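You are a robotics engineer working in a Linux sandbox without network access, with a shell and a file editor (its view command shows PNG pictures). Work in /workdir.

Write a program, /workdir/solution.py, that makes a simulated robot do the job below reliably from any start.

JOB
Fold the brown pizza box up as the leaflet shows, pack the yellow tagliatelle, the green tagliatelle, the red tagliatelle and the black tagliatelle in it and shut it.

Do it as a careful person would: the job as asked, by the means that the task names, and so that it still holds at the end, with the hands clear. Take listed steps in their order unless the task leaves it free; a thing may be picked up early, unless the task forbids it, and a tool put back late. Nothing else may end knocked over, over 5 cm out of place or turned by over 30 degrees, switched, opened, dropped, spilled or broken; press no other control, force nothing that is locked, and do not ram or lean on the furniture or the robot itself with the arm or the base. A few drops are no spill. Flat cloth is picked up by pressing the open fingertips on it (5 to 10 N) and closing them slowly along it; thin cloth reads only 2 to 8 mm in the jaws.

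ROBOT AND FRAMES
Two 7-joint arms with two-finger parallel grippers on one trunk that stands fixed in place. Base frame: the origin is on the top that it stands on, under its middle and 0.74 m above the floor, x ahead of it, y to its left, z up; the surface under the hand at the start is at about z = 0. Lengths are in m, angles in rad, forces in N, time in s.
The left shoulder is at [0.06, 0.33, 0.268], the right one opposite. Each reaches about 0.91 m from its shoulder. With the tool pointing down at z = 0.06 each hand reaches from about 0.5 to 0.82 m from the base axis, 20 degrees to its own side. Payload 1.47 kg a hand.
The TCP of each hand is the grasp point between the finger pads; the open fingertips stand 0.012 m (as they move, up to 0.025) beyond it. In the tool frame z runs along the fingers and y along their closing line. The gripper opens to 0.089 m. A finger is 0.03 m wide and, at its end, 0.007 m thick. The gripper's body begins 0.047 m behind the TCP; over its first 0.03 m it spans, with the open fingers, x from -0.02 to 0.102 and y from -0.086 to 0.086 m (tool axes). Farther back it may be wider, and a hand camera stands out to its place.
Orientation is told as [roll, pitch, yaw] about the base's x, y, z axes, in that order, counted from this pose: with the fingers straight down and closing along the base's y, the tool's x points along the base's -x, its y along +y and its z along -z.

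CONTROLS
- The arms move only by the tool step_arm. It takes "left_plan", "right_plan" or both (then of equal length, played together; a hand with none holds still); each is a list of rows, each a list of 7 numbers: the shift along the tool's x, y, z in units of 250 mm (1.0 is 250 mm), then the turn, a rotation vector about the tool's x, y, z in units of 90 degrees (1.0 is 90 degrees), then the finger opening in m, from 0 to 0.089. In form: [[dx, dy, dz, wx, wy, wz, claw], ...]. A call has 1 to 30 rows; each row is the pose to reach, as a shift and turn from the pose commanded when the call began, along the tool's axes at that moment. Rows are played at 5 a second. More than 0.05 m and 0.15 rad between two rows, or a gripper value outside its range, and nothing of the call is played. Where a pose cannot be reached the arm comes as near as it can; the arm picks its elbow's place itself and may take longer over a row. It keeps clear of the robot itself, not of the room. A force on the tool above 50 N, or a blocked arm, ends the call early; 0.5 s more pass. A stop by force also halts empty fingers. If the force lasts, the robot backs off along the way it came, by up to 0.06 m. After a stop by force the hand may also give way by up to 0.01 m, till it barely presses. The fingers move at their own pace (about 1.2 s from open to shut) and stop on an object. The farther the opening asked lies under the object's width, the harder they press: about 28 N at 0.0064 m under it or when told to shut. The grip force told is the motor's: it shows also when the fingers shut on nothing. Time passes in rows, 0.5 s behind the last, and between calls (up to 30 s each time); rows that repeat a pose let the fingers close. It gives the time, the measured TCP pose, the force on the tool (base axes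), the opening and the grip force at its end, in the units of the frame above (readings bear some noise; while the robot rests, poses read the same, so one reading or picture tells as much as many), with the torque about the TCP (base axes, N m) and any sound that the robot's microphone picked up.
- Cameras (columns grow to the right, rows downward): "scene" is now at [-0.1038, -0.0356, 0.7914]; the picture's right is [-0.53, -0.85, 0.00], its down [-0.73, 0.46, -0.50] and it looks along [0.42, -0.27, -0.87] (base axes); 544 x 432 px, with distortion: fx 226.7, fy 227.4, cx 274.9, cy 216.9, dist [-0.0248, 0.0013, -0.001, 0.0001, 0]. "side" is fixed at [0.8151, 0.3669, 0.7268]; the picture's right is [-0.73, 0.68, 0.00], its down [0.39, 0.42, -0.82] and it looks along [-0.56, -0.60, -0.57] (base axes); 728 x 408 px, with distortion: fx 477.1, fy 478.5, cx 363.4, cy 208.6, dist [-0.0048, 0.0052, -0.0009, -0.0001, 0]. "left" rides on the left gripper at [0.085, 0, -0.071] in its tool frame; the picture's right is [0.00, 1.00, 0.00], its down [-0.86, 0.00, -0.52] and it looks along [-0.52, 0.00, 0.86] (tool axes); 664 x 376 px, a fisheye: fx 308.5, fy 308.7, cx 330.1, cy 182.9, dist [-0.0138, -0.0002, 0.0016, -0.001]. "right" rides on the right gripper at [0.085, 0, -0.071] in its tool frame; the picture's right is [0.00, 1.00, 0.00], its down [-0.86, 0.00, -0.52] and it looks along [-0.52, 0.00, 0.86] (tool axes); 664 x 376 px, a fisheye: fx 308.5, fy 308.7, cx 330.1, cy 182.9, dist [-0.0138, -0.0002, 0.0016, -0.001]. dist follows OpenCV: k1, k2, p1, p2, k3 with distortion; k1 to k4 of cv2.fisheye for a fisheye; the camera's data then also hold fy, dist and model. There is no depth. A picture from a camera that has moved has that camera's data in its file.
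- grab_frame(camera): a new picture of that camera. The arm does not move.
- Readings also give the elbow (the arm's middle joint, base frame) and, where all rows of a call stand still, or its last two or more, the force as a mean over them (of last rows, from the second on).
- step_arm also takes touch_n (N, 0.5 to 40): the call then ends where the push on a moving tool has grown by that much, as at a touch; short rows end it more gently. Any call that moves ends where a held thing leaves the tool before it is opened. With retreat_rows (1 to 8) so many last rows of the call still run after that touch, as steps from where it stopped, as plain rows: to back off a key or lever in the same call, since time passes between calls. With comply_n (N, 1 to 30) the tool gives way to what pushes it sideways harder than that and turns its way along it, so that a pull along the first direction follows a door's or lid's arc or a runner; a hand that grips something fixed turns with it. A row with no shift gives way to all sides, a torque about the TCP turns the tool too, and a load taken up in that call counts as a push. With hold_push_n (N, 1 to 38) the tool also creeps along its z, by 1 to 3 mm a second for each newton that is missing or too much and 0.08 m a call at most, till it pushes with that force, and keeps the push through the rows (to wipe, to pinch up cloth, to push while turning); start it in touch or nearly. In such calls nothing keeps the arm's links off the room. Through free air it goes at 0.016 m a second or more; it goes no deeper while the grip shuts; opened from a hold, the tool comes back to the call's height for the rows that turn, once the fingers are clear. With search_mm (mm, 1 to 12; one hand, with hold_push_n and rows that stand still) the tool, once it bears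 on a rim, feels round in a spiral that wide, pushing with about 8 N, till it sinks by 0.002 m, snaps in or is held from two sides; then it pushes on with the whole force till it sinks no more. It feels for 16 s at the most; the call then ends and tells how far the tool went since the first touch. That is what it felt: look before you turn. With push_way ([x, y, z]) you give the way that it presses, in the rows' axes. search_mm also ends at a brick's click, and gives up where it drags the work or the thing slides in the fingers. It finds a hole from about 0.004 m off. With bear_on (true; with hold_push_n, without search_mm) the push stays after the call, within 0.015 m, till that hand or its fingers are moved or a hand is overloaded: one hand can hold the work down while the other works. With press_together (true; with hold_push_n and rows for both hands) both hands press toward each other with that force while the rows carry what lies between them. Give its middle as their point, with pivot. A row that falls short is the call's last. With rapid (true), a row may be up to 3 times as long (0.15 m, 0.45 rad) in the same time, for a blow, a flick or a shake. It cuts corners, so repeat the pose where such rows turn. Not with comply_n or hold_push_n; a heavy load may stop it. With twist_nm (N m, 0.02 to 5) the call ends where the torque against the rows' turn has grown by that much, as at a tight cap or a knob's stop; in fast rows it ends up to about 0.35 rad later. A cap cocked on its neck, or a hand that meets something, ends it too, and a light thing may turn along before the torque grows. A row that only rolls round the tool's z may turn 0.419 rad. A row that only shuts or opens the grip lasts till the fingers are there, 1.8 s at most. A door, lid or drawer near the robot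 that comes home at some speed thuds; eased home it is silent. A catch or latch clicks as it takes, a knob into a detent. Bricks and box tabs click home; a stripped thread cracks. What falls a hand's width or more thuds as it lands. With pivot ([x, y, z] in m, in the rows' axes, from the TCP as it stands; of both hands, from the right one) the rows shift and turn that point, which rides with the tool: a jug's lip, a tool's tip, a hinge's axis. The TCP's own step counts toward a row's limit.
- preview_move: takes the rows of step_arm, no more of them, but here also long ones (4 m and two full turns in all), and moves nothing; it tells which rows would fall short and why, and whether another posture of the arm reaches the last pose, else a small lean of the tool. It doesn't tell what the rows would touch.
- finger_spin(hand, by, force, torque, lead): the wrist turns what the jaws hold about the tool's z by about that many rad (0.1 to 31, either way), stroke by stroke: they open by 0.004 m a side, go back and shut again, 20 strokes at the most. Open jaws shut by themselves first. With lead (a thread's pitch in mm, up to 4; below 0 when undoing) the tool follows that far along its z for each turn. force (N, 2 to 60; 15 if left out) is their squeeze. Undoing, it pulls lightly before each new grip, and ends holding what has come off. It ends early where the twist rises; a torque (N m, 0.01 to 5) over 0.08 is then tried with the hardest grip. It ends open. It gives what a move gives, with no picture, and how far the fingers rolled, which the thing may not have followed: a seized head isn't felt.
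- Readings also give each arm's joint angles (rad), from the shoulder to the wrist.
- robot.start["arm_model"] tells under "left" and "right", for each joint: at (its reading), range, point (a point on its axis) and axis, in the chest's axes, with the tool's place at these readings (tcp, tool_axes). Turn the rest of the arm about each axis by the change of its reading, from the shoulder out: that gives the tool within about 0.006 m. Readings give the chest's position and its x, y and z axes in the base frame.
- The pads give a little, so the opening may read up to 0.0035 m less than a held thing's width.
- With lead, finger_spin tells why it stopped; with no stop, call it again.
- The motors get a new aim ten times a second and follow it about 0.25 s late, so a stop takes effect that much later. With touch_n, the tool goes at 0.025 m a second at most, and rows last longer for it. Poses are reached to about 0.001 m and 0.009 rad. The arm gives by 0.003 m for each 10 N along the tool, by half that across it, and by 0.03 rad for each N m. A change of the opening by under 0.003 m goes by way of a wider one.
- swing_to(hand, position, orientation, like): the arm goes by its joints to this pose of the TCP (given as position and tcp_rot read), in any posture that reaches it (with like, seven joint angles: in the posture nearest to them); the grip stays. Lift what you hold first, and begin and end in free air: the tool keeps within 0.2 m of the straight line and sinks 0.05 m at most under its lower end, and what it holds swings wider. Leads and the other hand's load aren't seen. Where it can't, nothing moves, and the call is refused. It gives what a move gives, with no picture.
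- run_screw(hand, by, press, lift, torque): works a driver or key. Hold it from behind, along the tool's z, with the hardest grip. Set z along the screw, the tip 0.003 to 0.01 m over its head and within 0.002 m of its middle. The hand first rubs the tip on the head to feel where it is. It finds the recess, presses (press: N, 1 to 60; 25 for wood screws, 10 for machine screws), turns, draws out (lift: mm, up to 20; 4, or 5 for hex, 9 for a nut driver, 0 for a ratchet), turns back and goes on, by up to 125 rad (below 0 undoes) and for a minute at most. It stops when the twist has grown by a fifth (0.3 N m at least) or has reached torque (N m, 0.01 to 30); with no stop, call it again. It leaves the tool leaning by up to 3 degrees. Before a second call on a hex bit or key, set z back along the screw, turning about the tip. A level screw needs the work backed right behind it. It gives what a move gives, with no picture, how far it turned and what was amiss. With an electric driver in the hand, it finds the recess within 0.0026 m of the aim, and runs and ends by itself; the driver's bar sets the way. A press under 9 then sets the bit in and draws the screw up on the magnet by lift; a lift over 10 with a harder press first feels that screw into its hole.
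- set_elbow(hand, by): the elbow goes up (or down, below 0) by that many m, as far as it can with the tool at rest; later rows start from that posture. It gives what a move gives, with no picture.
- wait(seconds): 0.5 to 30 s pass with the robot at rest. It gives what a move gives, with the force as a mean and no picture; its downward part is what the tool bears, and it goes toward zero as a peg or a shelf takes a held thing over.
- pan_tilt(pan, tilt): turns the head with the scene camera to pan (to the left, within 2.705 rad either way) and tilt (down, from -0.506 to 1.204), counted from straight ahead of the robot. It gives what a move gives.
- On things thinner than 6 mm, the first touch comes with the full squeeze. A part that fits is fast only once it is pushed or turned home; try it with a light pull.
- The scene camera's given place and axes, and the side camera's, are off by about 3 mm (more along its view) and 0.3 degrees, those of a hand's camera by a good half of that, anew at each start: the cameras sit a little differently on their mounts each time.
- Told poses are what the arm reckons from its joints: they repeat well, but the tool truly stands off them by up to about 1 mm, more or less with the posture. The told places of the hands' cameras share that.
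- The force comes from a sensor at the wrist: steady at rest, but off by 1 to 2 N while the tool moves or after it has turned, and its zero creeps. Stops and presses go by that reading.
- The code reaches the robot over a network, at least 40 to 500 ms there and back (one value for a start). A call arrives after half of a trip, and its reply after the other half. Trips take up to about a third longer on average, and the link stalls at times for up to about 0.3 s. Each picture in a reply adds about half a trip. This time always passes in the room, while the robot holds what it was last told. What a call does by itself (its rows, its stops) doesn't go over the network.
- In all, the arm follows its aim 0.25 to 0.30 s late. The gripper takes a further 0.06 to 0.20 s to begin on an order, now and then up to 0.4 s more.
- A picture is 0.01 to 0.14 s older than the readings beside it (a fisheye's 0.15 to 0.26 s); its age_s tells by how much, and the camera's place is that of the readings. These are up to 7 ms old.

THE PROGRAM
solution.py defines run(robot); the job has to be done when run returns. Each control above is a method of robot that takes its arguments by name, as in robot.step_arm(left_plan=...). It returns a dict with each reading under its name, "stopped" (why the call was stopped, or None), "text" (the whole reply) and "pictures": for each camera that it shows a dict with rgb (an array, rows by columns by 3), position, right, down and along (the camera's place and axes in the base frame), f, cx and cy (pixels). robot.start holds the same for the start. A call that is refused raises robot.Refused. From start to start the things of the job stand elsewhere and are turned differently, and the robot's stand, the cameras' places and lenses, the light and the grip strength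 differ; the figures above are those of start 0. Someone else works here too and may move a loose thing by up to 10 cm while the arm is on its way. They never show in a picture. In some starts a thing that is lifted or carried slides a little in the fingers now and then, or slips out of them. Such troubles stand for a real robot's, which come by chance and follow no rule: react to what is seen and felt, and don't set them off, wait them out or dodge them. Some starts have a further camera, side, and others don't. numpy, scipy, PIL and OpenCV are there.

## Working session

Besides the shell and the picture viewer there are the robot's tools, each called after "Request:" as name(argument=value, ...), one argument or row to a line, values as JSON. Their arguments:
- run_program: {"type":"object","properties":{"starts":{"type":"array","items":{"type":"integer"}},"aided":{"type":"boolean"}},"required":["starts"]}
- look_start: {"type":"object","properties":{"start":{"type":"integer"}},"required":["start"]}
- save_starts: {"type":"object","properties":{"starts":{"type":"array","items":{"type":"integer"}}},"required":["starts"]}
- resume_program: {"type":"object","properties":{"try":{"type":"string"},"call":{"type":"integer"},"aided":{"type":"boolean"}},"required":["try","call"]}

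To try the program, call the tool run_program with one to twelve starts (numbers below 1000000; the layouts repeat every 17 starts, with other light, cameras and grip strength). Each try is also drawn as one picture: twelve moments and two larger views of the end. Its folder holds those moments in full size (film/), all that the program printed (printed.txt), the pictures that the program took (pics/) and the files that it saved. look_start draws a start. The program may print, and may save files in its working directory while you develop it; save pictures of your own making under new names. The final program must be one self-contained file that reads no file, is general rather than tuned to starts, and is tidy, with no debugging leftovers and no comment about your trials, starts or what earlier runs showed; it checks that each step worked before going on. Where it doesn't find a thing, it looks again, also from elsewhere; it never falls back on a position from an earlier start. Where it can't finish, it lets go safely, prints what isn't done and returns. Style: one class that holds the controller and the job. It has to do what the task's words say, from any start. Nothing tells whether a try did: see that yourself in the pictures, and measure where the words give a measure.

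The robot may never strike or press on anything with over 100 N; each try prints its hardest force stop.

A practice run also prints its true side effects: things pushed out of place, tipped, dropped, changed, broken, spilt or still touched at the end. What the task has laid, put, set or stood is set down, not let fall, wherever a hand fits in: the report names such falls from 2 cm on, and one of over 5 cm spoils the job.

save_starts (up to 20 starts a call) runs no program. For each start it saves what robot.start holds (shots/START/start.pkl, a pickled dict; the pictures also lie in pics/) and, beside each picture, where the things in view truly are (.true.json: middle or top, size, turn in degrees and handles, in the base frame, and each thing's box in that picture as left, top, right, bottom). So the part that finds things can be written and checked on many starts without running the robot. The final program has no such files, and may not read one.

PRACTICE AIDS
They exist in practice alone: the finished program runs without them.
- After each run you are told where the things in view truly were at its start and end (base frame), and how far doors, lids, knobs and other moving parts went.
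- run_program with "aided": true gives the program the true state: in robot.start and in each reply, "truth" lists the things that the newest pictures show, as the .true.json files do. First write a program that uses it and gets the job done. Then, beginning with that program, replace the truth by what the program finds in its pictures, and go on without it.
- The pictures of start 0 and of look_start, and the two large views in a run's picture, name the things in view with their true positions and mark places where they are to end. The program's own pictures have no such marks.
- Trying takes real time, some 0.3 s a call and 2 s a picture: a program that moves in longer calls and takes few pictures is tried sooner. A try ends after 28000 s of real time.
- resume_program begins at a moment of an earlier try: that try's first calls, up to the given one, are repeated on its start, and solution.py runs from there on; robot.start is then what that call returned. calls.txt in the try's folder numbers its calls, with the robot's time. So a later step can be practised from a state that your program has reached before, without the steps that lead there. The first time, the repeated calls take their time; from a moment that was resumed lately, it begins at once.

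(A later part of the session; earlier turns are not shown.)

```bash
cd /workdir && ls && wc -l src/*.py dev/*.py && cat src/a_head.py
```

```text
comp.txt
dev
pics
runs
shots
solution.py
src
start0
   295 src/a_head.py
    80 src/b_kin.py
   176 src/b_see.py
   384 src/c_core.py
   214 src/d_place.py
   475 src/e_act.py
    91 src/f_see.py
    51 src/g_run.py
    81 dev/aid.py
   171 dev/d_act_old.py
   289 dev/d_act_v2.py
    11 dev/data.py
    15 dev/e1.py
    23 dev/e2.py
    31 dev/e3.py
    25 dev/e4.py
    19 dev/e5.py
    35 dev/e6.py
     8 dev/e7.py
    27 dev/fake.py
    17 dev/fitc.py
    64 dev/kin.py
    79 dev/lib0.py
     1 dev/model.py
    14 dev/mont.py
    20 dev/ov.py
    18 dev/t1.py
    42 dev/t2.py
    16 dev/t3.py
    14 dev/t4.py
    13 dev/t5.py
    15 dev/t6.py
    21 dev/t7.py
    34 dev/vis.py
    45 dev/vt.py
     2 dev/x0.py
     7 dev/x1.py
    12 dev/x2.py
    28 dev/x3.py
     5 dev/x4.py
    28 dev/x5.py
     8 dev/x6.py
  3004 total
"""Folds a pizza box from its flat blank, packs four pasta nests in it and shuts it.

Lengths are in m. A pose is (TCP, tool axes, opening), a place on the table is (x, y, yaw), and the
box's folds are in degrees from flat. The box frame has its origin under the middle of the base,
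y toward the lid and z up.
"""
import itertools
import re
from collections import namedtuple

import cv2
import numpy as np
from scipy import linalg, ndimage, sparse
from scipy.spatial.transform import Rotation

HANDS = ("left", "right")
OTHER = {"left": "right", "right": "left"}
X, Y, Z = np.eye(3)
HOME = np.zeros(3)
TOOL_DOWN = np.diag([-1.0, 1.0, -1.0])
WIDE = 0.0888
ELBOW_LIMIT = 2.95

CARD = 0.003
WALL_HEIGHT = 0.0565
HOLD_FORCE = 38
DWELL = 7
# Card springs back, so each kind of flap is bent to the first angle in order to rest at the second.
BENDS = {"side": (155, 87), "ear": (163, 84), "wing": (160, 91), "flap": (115, 66)}
STAGES = (("right side", "left side"),
          ("right front ear", "right back ear", "left back ear", "left front ear"),
          ("inner wall",),
          ("right lid wing", "left lid wing", "lid flap"),
          ("back wall",),
          ("lid",))
RESTS = {name: {name: BENDS[name.split()[-1]][1]} for stage in STAGES for name in stage if name.split()[-1] in BENDS}
RESTS.update({"inner wall": {"front wall": 90, "wall top": 81, "inner wall": 99}, "back wall": {"back wall": 29},
              "lid": {"back wall": 88, "lid": 94, "lid flap": 86}})
SLACK = {"side": 12, "ear": 15, "wing": 9, "flap": 15, "wall": 10, "top": 10, "lid": 8}
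FOLD_GUESSES = [{name: angle} for stage in STAGES for name in stage if name.split()[-1] in BENDS
                for angle in (-100, -60, -20) * ("ear" in name) + (0, 25, 45, 65, 85, 110)]
FOLD_GUESSES += [dict(zip(RESTS["inner wall"], angles))
                 for angles in ((0, 0, 0), (0, 0, 40), (15, 5, 90), (48, 3, 66), (52, 30, 72), (90, 80, 100))]
FOLD_GUESSES += [{"back wall": wall, "lid": lid}
                 for wall, lid in ((0, 0), (15, 0), (30, 0), (50, 5), (75, 25), (88, 55), (88, 75), (88, 85), (88, 94))]
RIM_WEIGHT, PRIOR, EDGE_NOISE, MOUNT_DRIFT = 25, 60, 0.002, 0.15
CAMERAS = ("left", "right", "scene", "side")
MOUNT_DOUBT = np.outer([0.6, 0.6, 1, 1], [0.003, 0.003, 0.004, 0.005, 0.005, 0.005]).ravel()
FRONT_EDGE, FRONT_FLAP = np.array([0, -0.1534, 0]), 0.0526
ROLL_GRIPS = list(itertools.product((1, -1), (0, 0.35, -0.35)))
FLAP_TILTS = (0, -0.3, 0.3)
DRAG_SLIP = 1.3
EASY = 2.2
NEST_GRIP = 0.049
NEST_SPOTS = {"yellow": (0.039, 0.037), "green": (-0.039, 0.037), "red": (0.039, -0.037), "black": (-0.039, -0.037)}
NEST_RADIUS, NEST_HEIGHT, BOARD = 0.027, 0.028, 0.012
LEAFLET = (0.42, 0.193, 0.265)
LEAFLET_LEAN = np.radians(30)

# Tints (log of red and of blue over green), counted from the table's.
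TINTS = {"table": (0, 0), "card": (0.33, -0.12), "paper": (0.18, 0.15), "floor": (0.24, 0.04), "tray": (-0.3, -0.13),
         "yellow": (0.36, -0.48), "green": (0.01, -0.38), "red": (0.9, -0.15)}

# The map of the table top.
CELL = 0.01
MAP = np.stack(np.meshgrid(np.arange(-75, 105) * CELL, np.arange(-100, 100) * CELL, 0.0, indexing="ij"), -1)[:, :, 0]

# One hand plays one of the strokes while the other presses with one of the holds. The sequels are the
# strokes that either plays afterwards, and the sweep is where the card passes.
Task = namedtuple("Task", "strokes holds push sweep handicap sequels", defaults=(0.0, ()))
Plan = namedtuple("Plan", "cost hand stroke goals hold", defaults=(None,))
Way = namedtuple("Way", "cost stroke posture balls")
# A view is a picture sorted into layers by colour. A sheet is what a view tells about one thing, laid on the table.
View = namedtuple("View", "camera picture layers weight")
Sheet = namedtuple("Sheet", "eye corner cell area rims", defaults=(None,))


class Hitch(Exception):
    """A step could not be carried through."""


def mirrored(points):
    return [(-x, y) for x, y in reversed(points)]


def symmetric(points):
    return points + mirrored(points)


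def blank_panels():
    """The blank, lying flat: name -> (parent, point on the crease, way outward, outline)."""
    side = [(91.6, -93.2), (144.6, -93.2), (144.6, 93.2), (91.6, 93.2)]
    back_ear = [(94, 93.2), (142, 93.2), (142, 139), (129, 152), (94, 152)]
    front_ear = [(x, -y) for x, y in reversed(back_ear)]
    wing = [(86.9, 155), (103, 159), (117, 170), (127, 187), (131, 205), (131, 306), (86.9, 324)]
    inner = [(33, -206), (33, -209), (68, -209), (68, -206), (87, -206), (87, -156.7)]
    panels = {
        "base": (None, (0, 0), X, symmetric([(91.6, -96.5), (91.6, 96.5)])),
        "front wall": ("base", (0, -96.5), -Y, symmetric([(91.6, -150.1), (91.6, -96.5)])),
        "wall top": ("front wall", (0, -150.1), -Y, symmetric([(87, -156.7), (87, -150.1)])),
        "inner wall": ("wall top", (0, -156.7), -Y, symmetric(inner)),
        "back wall": ("base", (0, 96.5), Y, symmetric([(91.6, 96.5), (91.6, 149.7)])),
        "lid": ("back wall", (0, 149.7), Y, symmetric([(86.9, 149.7), (86.9, 333)])),
        "lid flap": ("lid", (0, 333), Y, symmetric([(82, 333), (70, 377)])),
    }
    for name, sign, flip in (("right", 1, list), ("left", -1, mirrored)):
        panels[name + " side"] = ("base", (sign * 91.6, 0), sign * X, flip(side))
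        panels[name + " front ear"] = (name + " side", (sign * 118, -93.2), -Y, flip(front_ear))
        panels[name + " back ear"] = (name + " side", (sign * 118, 93.2), Y, flip(back_ear))
        panels[name + " lid wing"] = ("lid", (sign * 86.9, 255), sign * X, flip(wing))

    def metres(points):
        points = np.array(points, float) / 1000
        return np.concatenate([points, np.full(points.shape[:-1] + (1,), CARD / 2)], -1)

    return {name: (parent, metres(crease), out, metres(outline))
            for name, (parent, crease, out, outline) in panels.items()}


PANELS = blank_panels()
FOLDS = list(PANELS)[1:]

# The robot's fixed parts as capsules: both ends and the radius.
TRUNK = [((0, 0, 0), (0, 0, 0.01), 0.055), ((-0.08, 0, 0.08), (0.06, 0, 0.08), 0.03),
         ((0, 0, 0.1), (-0.1, 0, 0.75), 0.028), ((-0.1, -0.03, 0.78), (-0.1, 0.03, 0.78), 0.07)]


def unit(v):
    v = np.asarray(v, float)
    return v / np.linalg.norm(v, axis=-1, keepdims=True)


def dot(a, b):
    return np.sum(a * b, -1)


def apply(rot, v):
    return (rot @ np.asarray(v, float)[..., None])[..., 0]


def inverse(rot):
    return np.swapaxes(rot, -1, -2)


def wrap(angle):
    return (angle + np.pi) % (2 * np.pi) - np.pi


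def turn(axis, angle):
    """Rotation matrices about unit axes; both arguments broadcast."""
    angle = np.asarray(angle, float)[..., None, None]
    cross = np.cross(np.asarray(axis, float)[..., None, :], -np.eye(3))
    return np.eye(3) + np.sin(angle) * cross + (1 - np.cos(angle)) * (cross @ cross)


def angle_about(axis, a, b):
    return np.arctan2(dot(axis, np.cross(a, b)), dot(a, b) - dot(a, axis) * dot(b, axis))


def turns_meeting(axis, v, w, value):
    """Both angles t for which turn(axis, t) @ v has the given dot product with w (nan if none)."""
    along = dot(axis, v) * dot(axis, w)
    a, b = dot(v, w) - along, dot(np.cross(axis, v), w)
    with np.errstate(invalid="ignore", divide="ignore"):
        spread = np.arccos((value - along) / np.hypot(a, b))
    return np.arctan2(b, a) + np.stack([spread, -spread])


def upright(closing):
    """The tool's axes with the fingers straight down and closing along the given way."""
    return np.column_stack([np.cross(closing, -Z), closing, -Z])


def fingertip(gap):
    """How far the fingertips stand beyond the TCP at this opening."""
    return np.interp(gap, [0, 0.02, 0.04, 0.06, 0.075, 0.089], [0.0242, 0.025, 0.0239, 0.0208, 0.017, 0.012])


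def tip_pose(point, rot, gap, finger=0):
    """The pose (TCP, axes, opening) that puts a fingertip's pad side, or the middle of both, at a point."""
    return np.asarray(point, float) - rot @ [0, finger * gap / 2, fingertip(gap)], rot, gap


def raised(pose, by):
    return pose[0] + by * Z, pose[1], pose[2]


def placed(place, pose):
    """A pose given in the box frame, for the box at place (x, y, yaw)."""
    rot = turn(Z, place[2])
    return rot @ pose[0] + [place[0], place[1], 0], rot @ pose[1], pose[2]


def seen_from(place, points):
    """Points of the base frame in the frame of a place."""
    return (points - [place[0], place[1], 0]) @ turn(Z, place[2])


def between(poses, step, turn_step):
    """The poses that follow the first one, filled in so that no step is longer than given."""
    out = []
    for (p0, r0, _), (p1, r1, gap) in zip(poses, poses[1:]):
        spin = Rotation.from_matrix(r0.T @ r1).as_rotvec()
        count = max(1, int(np.ceil(max(np.linalg.norm(p1 - p0) / step, np.linalg.norm(spin) / turn_step) - 1e-6)))
        for share in np.arange(1, count + 1) / count:
            out.append((p0 + (p1 - p0) * share, r0 @ Rotation.from_rotvec(spin * share).as_matrix(), gap))
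    return out


def panel_frames(place, folds):
    """Each panel's rotation and shift from the flat blank to the base frame."""
    frames = {}
    for name, (parent, crease, out, _) in PANELS.items():
        if parent is None:
            frames[name] = turn(Z, place[2]), np.array([place[0], place[1], 0.0])
        else:
            rot, shift = frames[parent]
            bend = turn(np.cross(out, Z), np.radians(folds.get(name, 0.0)))
            frames[name] = rot @ bend, shift + rot @ (crease - bend @ crease)
    return frames


def outlines(place, folds):
    """Each panel's corners in the base frame."""
    return {name: PANELS[name][3] @ rot.T + shift for name, (rot, shift) in panel_frames(place, folds).items()}


def subdivided(outline, step):
    """Points along a closed outline, at most a step apart."""
    return np.vstack([np.linspace(a, b, int(np.linalg.norm(b - a) / step) + 1, endpoint=False)
                      for a, b in zip(outline, np.roll(outline, -1, 0))])


def box_gap(place, folds, points, radii, level=0.0):
    """The gap from each set of balls to a level over the table and to the panels that stand up."""
    distance = points[..., 2] - level
    for name, (rot, shift) in panel_frames(place, folds).items():
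        outline = PANELS[name][3]
        if (outline @ rot.T + shift)[:, 2].max() > 0.015:
            local = (points - shift) @ rot
            outside = local - np.clip(local, outline.min(0), outline.max(0))
            distance = np.minimum(distance, np.linalg.norm(outside, axis=-1))
    return (distance - radii).min(-1)


def leaflet_distance(place, points):
    """The distance to the wedge that the leaflet and its stand take up."""
    across, deep, high = np.moveaxis(seen_from(place, points), -1, 0)
    deep = deep + LEAFLET[1] / 2
    face = high * np.sin(LEAFLET_LEAN) - deep * np.cos(LEAFLET_LEAN)
    out = np.stack([np.abs(across) - LEAFLET[0] / 2, np.maximum(face, -deep),
                    np.maximum(high - LEAFLET[2], deep - LEAFLET[1])])
    return np.maximum(np.linalg.norm(np.maximum(out[:2], 0), axis=0) + np.minimum(out[:2].max(0), 0), out[2])


def sample(grid, points, cell=CELL):
    """Values at the given points of a grid that begins at the map's corner."""
    index = np.moveaxis((points - MAP[0, 0]) / cell, -1, 0)[:grid.ndim]
    return ndimage.map_coordinates(grid, index.reshape(grid.ndim, -1), order=1, mode="nearest").reshape(index.shape[1:])


def capsule_distance(points, a, b):
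    a, span = np.asarray(a, float), np.subtract(b, a)
    share = np.clip((points - a) @ span / (span @ span), 0, 1)
    return np.linalg.norm(points - a - share[..., None] * span, axis=-1)


def crowding(gap):
    """The cost of passing something at this distance."""
    return 2.0 * (np.maximum(0, 0.03 - gap) / 0.03) ** 2


def fairly_ranked(costs, groups):
    """The order of some costs, in which no group takes all the first ranks."""
    order = np.lexsort((costs, groups))
    rank = np.arange(len(order)) - np.searchsorted(groups[order], groups[order])
    return order[np.argsort(costs[order] + 0.15 * rank)]


def hand_balls(p, rot, gap):
    """Centres of the balls that cover a hand; their radii are HAND_RADII."""
    gap = np.broadcast_to(gap, p.shape[:-1])[..., None, None]
    local = HAND_BALLS[:, :3] + gap * HAND_BALLS[:, 3:6]
    return p[..., None, :] + local @ inverse(rot)


# Balls over a hand, in the tool frame: centre, its shift for each metre of opening, radius.
HAND_BALLS = np.array(
    [(0, s * 0.002, 0.010, 0, s * 0.5, -0.12, 0.014) for s in (1, -1)]
    + [(0, s * 0.008, -0.018, 0, s * 0.5, -0.12, 0.019) for s in (1, -1)]
    + [(0, s * 0.034, -0.052, 0, s * 0.37, -0.08, 0.021) for s in (1, -1)]
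    + [(0, s * 0.022, -0.082, 0, 0, 0, 0.037) for s in (1, -1)]
    + [(0, 0, z, 0, 0, 0, 0.046) for z in (-0.12, -0.16, -0.2)]
    + [(0.089, 0, -0.08, 0, 0, 0, 0.026), (0.055, 0, -0.1, 0, 0, 0, 0.018)])
HAND_RADII = HAND_BALLS[:, 6]
```

```bash
cd /workdir && cat src/b_kin.py src/b_see.py
```

```text
def read_arm(start, hand):
    """An arm's joint axes at its first posture, and balls that cover its links."""
    model, chest = start["arm_model"][hand], np.array(start["chest position"])
    point, axis = np.array(model["point"]) + chest, unit(model["axis"])
    shoulder, upper, elbow, wrist = point[0], point[2], point[3], point[4]
    forearm = wrist + axis[4] * dot(elbow - wrist, axis[4])
    flange = point[6] + axis[6] * dot(wrist - point[6], axis[6])
    balls = [(0, shoulder + s * 0.045 * axis[1], 0.055) for s in (1, -1)]
    balls += [(2, shoulder + (upper - shoulder) * s, 0.064) for s in (0.3, 0.5, 0.7, 0.9)]
    balls += [(3, elbow + s * 0.04 * axis[3], 0.056) for s in (1, -1)]
    balls += [(3, forearm + (wrist - forearm) * s, 0.055) for s in (0.1, 0.28, 0.46, 0.64, 0.82)]
    balls += [(4, wrist + s * 0.035 * axis[5], 0.046) for s in (1, -1)] + [(5, flange, 0.048)]
    u, _, v = np.linalg.svd(np.array(model["tool_axes"]).T)
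    link, centre, radius = (np.array(column) for column in zip(*balls))
    limits = np.array(model["range"])
    limits[3, 1] = min(limits[3, 1], ELBOW_LIMIT)
    return {"at": np.array(model["at"]), "range": limits, "point": point, "axis": axis,
            "tcp": np.array(model["tcp"]) + chest, "rot": u @ v, "link": link, "centre": centre,
            "radius": np.r_[radius, HAND_RADII], "berth": np.r_[radius + 0.035 * (link < 3), HAND_RADII]}


def forward(arm, q):
    """The TCP, the tool's axes, the links' balls and the Jacobian at joint angles q."""
    rot, shift, balls, axes, points = np.eye(3), np.zeros(3), [], [], []
    for j in range(7):
        step = turn(arm["axis"][j], q[..., j] - arm["at"][j])
        shift = shift + apply(rot, arm["point"][j] - step @ arm["point"][j])
        rot = rot @ step
        axes.append(rot @ arm["axis"][j])
        points.append(rot @ arm["point"][j] + shift)
        balls.append(arm["centre"][arm["link"] == j] @ inverse(rot) + shift[..., None, :])
    tcp, axes = rot @ arm["tcp"] + shift, np.stack(axes, -2)
    lever = np.cross(axes, tcp[..., None, :] - np.stack(points, -2))
    return tcp, rot @ arm["rot"], np.concatenate(balls, -2), inverse(np.concatenate([lever, axes], -1))


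def backward(arm, p, rot, last):
    """The four postures that reach a pose with the last joint at a given angle (nan where there is none)."""
    a, shoulder, elbow, wrist = arm["axis"], arm["point"][0], arm["point"][3], arm["point"][4]
    r7 = rot @ arm["rot"].T
    r6 = r7 @ turn(a[6], arm["at"][6] - last)
    reach = p + r7 @ (arm["point"][6] - arm["tcp"]) + r6 @ (wrist - arm["point"][6]) - shoulder
    fore, upper = wrist - elbow, elbow - shoulder
    d4 = turns_meeting(a[3], fore, upper, (dot(reach, reach) - fore @ fore - upper @ upper) / 2)[0]
    r4 = turn(a[3], d4)
    aimed = turn(unit(unit(reach) + unit(upper + r4 @ fore)), np.pi)
    r3 = turn(unit(reach), turns_meeting(unit(reach), aimed @ r4 @ a[4], r6 @ a[5], 0.0)) @ aimed
    d2 = turns_meeting(a[1], a[2], a[0], (r3 @ a[2]) @ a[0])
    r2 = turn(a[1], d2)
    d1 = angle_about(a[0], r2 @ a[2], r3 @ a[2])
    d3 = angle_about(a[2], a[1], inverse(turn(a[0], d1) @ r2) @ r3 @ a[1])
    rest = inverse(r3 @ r4) @ r6
    d5, d6 = angle_about(a[4], a[5], rest @ a[5]), -angle_about(a[5], a[4], inverse(rest) @ a[4])
    q = np.stack(np.broadcast_arrays(d1, d2, d3, d4, d5, d6, last - arm["at"][6]), -1) + arm["at"]
    middle = arm["range"].mean(1)
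    return (wrap(q - middle) + middle).reshape(4, *q.shape[2:])


def follow(arm, q, p, rot):
    """The posture in which the arm arrives at a nearby pose, moving its joints as little as it can."""
    for _ in range(3):
        tcp, now, _, jacobian = forward(arm, q)
        error = np.concatenate([p - tcp, Rotation.from_matrix(rot @ inverse(now)).as_rotvec()], -1)
        square = jacobian @ inverse(jacobian) + 1e-5 * np.eye(6)
        q = q + np.clip(apply(inverse(jacobian), np.linalg.solve(square, error[..., None])[..., 0]), -0.6, 0.6)
    return q


def gaps_between(a, a_radii, b, b_radii):
    """The least gap between each set of balls in a (n, balls, 3) and each in b (m, balls, 3)."""
    flat_a, flat_b = a.reshape(-1, 3).astype("f4"), b.reshape(-1, 3).astype("f4")
    square = dot(flat_a, flat_a)[:, None] + dot(flat_b, flat_b) - 2 * flat_a @ flat_b.T
    gap = np.sqrt(np.maximum(square, 0)).reshape(len(a), -1, len(b), b.shape[1]) - b_radii.astype("f4")
    return (gap.min(3) - a_radii[:, None]).min(1)


def swing_time(path):
    return sum(1 + np.abs(b - a).max() for a, b in zip(path, path[1:]))


def tints(rgb):
    """Each pixel's tint (log of red and of blue over green) and its log brightness."""
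    light = np.log(cv2.GaussianBlur(rgb.astype("f4"), (0, 0), 0.8) + 6)
    return light[..., ::2] - light[..., 1:2], light[..., 1]


def table_tint(pictures):
    """The tint that a camera gives the table: there the tints of table, card, paper and floor are all common."""
    tint = np.vstack([tint[light > 3.7] for tint, light in (tints(picture["rgb"]) for picture in pictures)])
    counts = ndimage.gaussian_filter(np.histogram2d(*tint.T, 200, [(-1, 1)] * 2)[0], 2)
    score = sum(weight * np.log(30 + np.roll(counts, np.round(-100 * np.array(TINTS[kind])).astype(int), (0, 1)))
                for kind, weight in (("table", 3), ("card", 1), ("paper", 1), ("floor", 0.5)))
    return np.array(np.unravel_index(score.argmax(), score.shape)) / 100 - 0.995


def project(picture, points):
    """The pixels (column, row) at which a camera shows some points."""
    x, y, z = np.moveaxis((points - picture["position"]) @ np.transpose([picture[k] for k in ("right", "down", "along")]), -1, 0)
    k = picture["dist"]
    if picture["model"] == "fisheye":
        across = np.hypot(x, y) + 1e-9
        angle = np.minimum(np.arctan2(across, z), 1.6)
        scale = angle * np.polyval([*k[3::-1], 1], angle ** 2) / across
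        u, v = x * scale, y * scale
    else:
        x, y = (np.clip(value / np.maximum(z, 1e-6), -2, 2) for value in (x, y))
        square = x * x + y * y
        scale = np.polyval([k[4], k[1], k[0], 1], square) + 2 * (k[2] * y + k[3] * x)
        u, v = x * scale + k[3] * square, y * scale + k[2] * square
    return np.stack([picture["cx"] + picture["f"] * u, picture["cy"] + picture["fy"] * v], -1).astype("f4")


def uncovered(picture, centres, radii):
    """Tells for each pixel that it lies in the camera's image circle and that none of the balls hides it."""
    rows, columns = np.indices(picture["rgb"].shape[:2])
    off_axis = np.hypot(columns - picture["cx"], rows - picture["cy"]) / picture["f"]
    clear = (off_axis < (1.02 if picture["model"] == "fisheye" else 2)).astype(np.uint8)
    for way, radius in zip(centres - picture["position"], radii):
        distance = np.linalg.norm(way)
        if distance > 1.2 * radius and way @ picture["along"] > 0:
            side = unit(np.cross(way, picture["right"])) * radius / np.sqrt(1 - (radius / distance) ** 2)
            rim = picture["position"] + way + turn(way / distance, np.arange(14) * np.pi / 7) @ side
            cv2.fillPoly(clear, [project(picture, rim).round().astype(np.int32)], 0)
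    return clear > 0


def layers(picture, table, clear):
    """How strongly each pixel speaks for each kind of thing, given the table's tint."""
    tint, light = tints(picture["rgb"])
    apart = np.array([np.hypot(*np.moveaxis(tint - np.float32(table + known), -1, 0)) for known in TINTS.values()])
    kinds = apart.argmin(0)
    found = {kind: clear & (kinds == k) for k, kind in enumerate(TINTS)}
    level = np.median(np.r_[light[found["table"] | found["card"]], 4.6])
    found["black"] = (light < level - 0.8) & (found["paper"] | found["floor"])
    for kind in ("paper", "floor"):
        found[kind] &= ~found["black"]
    plain = found["table"] | found["card"] | found["paper"] | found["floor"]
    found["box"] = plain * np.clip((apart[[0, 2, 3]].min(0) - apart[1]) / 0.06, -1, 1)
    slope = np.hypot(*(cv2.Sobel(light, cv2.CV_32F, *way) for way in ((1, 0), (0, 1)))) / 8
    found["rim"] = np.clip(slope / 0.06 - 0.25, 0, 1) * ndimage.binary_erosion(found["card"], iterations=2)
    found["seen"] = clear
    return {kind: layer.astype("f4") for kind, layer in found.items()}


def table_grid(centre, half, cell):
    """Points on the table around a centre, indexed by x and y."""
    steps = np.arange(-half, half, cell)
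    return np.stack(np.meshgrid(centre[0] + steps, centre[1] + steps, 0.0, indexing="ij"), -1)[:, :, 0]


def seen_at(view, points, *kinds):
    """A view's layers where it shows a grid of points."""
    pixels = project(view.picture, points)
    return [cv2.remap(view.layers[kind], pixels, None, cv2.INTER_LINEAR) for kind in kinds]


def shadow(sheet, points):
    """The cells of a sheet behind some points, as its camera sees them."""
    scale = sheet.eye[2] / np.maximum(sheet.eye[2] - points[..., 2:], 0.01)
    return (sheet.eye[:2] + (points[..., :2] - sheet.eye[:2]) * scale - sheet.corner) / sheet.cell


def cover(sheet, solids):
    """Marks the cells of a sheet that lie behind convex solids."""
    covered = np.zeros(sheet.area.shape, np.uint8)
    for corners in (16 * shadow(sheet, solids)[..., ::-1]).round().astype(np.int32):
        cv2.fillConvexPoly(covered, cv2.convexHull(corners), 1, shift=4)
    return covered


def support(sheets, solids, rims=()):
    """How much speaks for convex solids standing there (square mm), and for cut edges running through some points."""
    total = 0.0
    for sheet in sheets:
        covered = cover(sheet, solids)
        total += cv2.mean(sheet.area, covered)[0] * cv2.countNonZero(covered) * (1000 * sheet.cell) ** 2
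        if len(rims):
            total += ndimage.map_coordinates(sheet.rims, shadow(sheet, rims).T, order=1).sum()
    return total


def climb(score, start, steps, rounds):
    """The nearest summit of a score, found by trying each value in turn in ever smaller steps."""
    best, top = np.array(start, float), score(np.array(start, float))
    for scale in 0.5 ** np.arange(rounds):
        for _ in range(3):
            before = top
            for step in scale * steps:
                for sign in (1, -1):
                    origin = top
                    while (value := score(best + sign * step)) > top:
                        best, top = best + sign * step, value
                    if top > origin:
                        break
            if top == before:
                break
    return best, top


def carried(shapes, frames):
    """Points that are given on the flat blank for each panel, once the panels stand in their frames."""
    return np.concatenate([points @ frames[name][0].T + frames[name][1] for name, points in shapes.items()])


def outline_offsets(view, solids, edges):
    """Where a view shows the box's outline: for the edge points on it, the way outward and how far off it lies."""
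    eye, (point, along, out, up) = view.picture["position"], np.moveaxis(edges, 1, 0)
    across = unit(np.cross(point - eye, along - point))
    across *= np.sign(dot(across, out - point))[:, None]
    face = np.sign(dot(across, up - point))[:, None] * (up - point)
    sheet = Sheet(eye, point[:, :2].mean(0) - 0.6, 0.0015, np.empty((800, 800)))
    beyond = shadow(sheet, point + face + 0.003 * across)
    chosen = np.flatnonzero(ndimage.map_coordinates(cover(sheet, solids), beyond.T, order=0, cval=1) == 0)
    if not len(chosen):
        return chosen, across[chosen], np.zeros(0), np.zeros(0)
    pixel, steps = np.linalg.norm(point - eye, axis=1)[chosen] / view.picture["f"], np.arange(-18, 19)
    line = (point + face)[chosen, None] + (pixel[:, None] * steps)[..., None] * across[chosen, None]
    windows = np.lib.stride_tricks.sliding_window_view(seen_at(view, line, "box")[0], 9, axis=1)
    fall = windows @ np.array([1, 1, 1, 0.5, 0, -0.5, -1, -1, -1]) / 7
    best = (fall - 0.015 * np.abs(steps[4:-4])).argmax(1)
    rows = np.arange(len(chosen))
    offset, good = pixel * (steps[4:-4][best] + windows[rows, best].sum(1) / 2), fall[rows, best] > 0.8
    return chosen[good], across[chosen[good]], offset[good], pixel[good]


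def leaflet_solids(place):
    """The corners of the leaflet's foot and of its face."""
    wide, deep, high = np.array(LEAFLET) / [2, 2, 1]
    ends = [[(-deep, 0), (deep, 0)], [(-deep, 0), (high * np.tan(LEAFLET_LEAN) - deep, high)]]
    corners = np.array([[(x, y, z) for x in (-wide, wide) for y, z in sheet] for sheet in ends])
    return corners @ turn(Z, place[2]).T + place * [1, 1, 0]


def nest_solid(foot):
    ring = turn(Z, np.arange(16) * np.pi / 8) @ X * NEST_RADIUS
    return np.vstack([ring + 0.003 * Z, ring + (NEST_HEIGHT - 0.003) * Z])[None] + foot


def card_shapes():
    """For each panel: its convex slabs, points on its cut edges, and points all round with their own axes."""
    slabs, rims, edges = {}, {}, {}
    for name, (_, crease, out, outline) in PANELS.items():
        parts = [outline[4:8], outline[:4], outline[8:]] if name == "inner wall" else [outline]
        slabs[name] = np.array([np.vstack([np.resize(part, (7, 3)) + side * CARD / 2 * Z for side in (1, -1)]) for part in parts])
        points = subdivided(outline, 0.006)
        along = np.roll(points, -1, 0) - points
        points = points + along / 2
        outward = np.cross(along, Z) * np.sign(np.cross(points - outline.mean(0), along)[:, 2].sum())
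        edges[name] = np.stack([points, points + along, points + outward, points + CARD / 2 * Z], 1)
        rims[name] = points[((points - crease) @ out > 0.008) & (name.split()[-1] in BENDS)]
    return slabs, rims, edges


SLABS, RIMS, EDGES = card_shapes()
```

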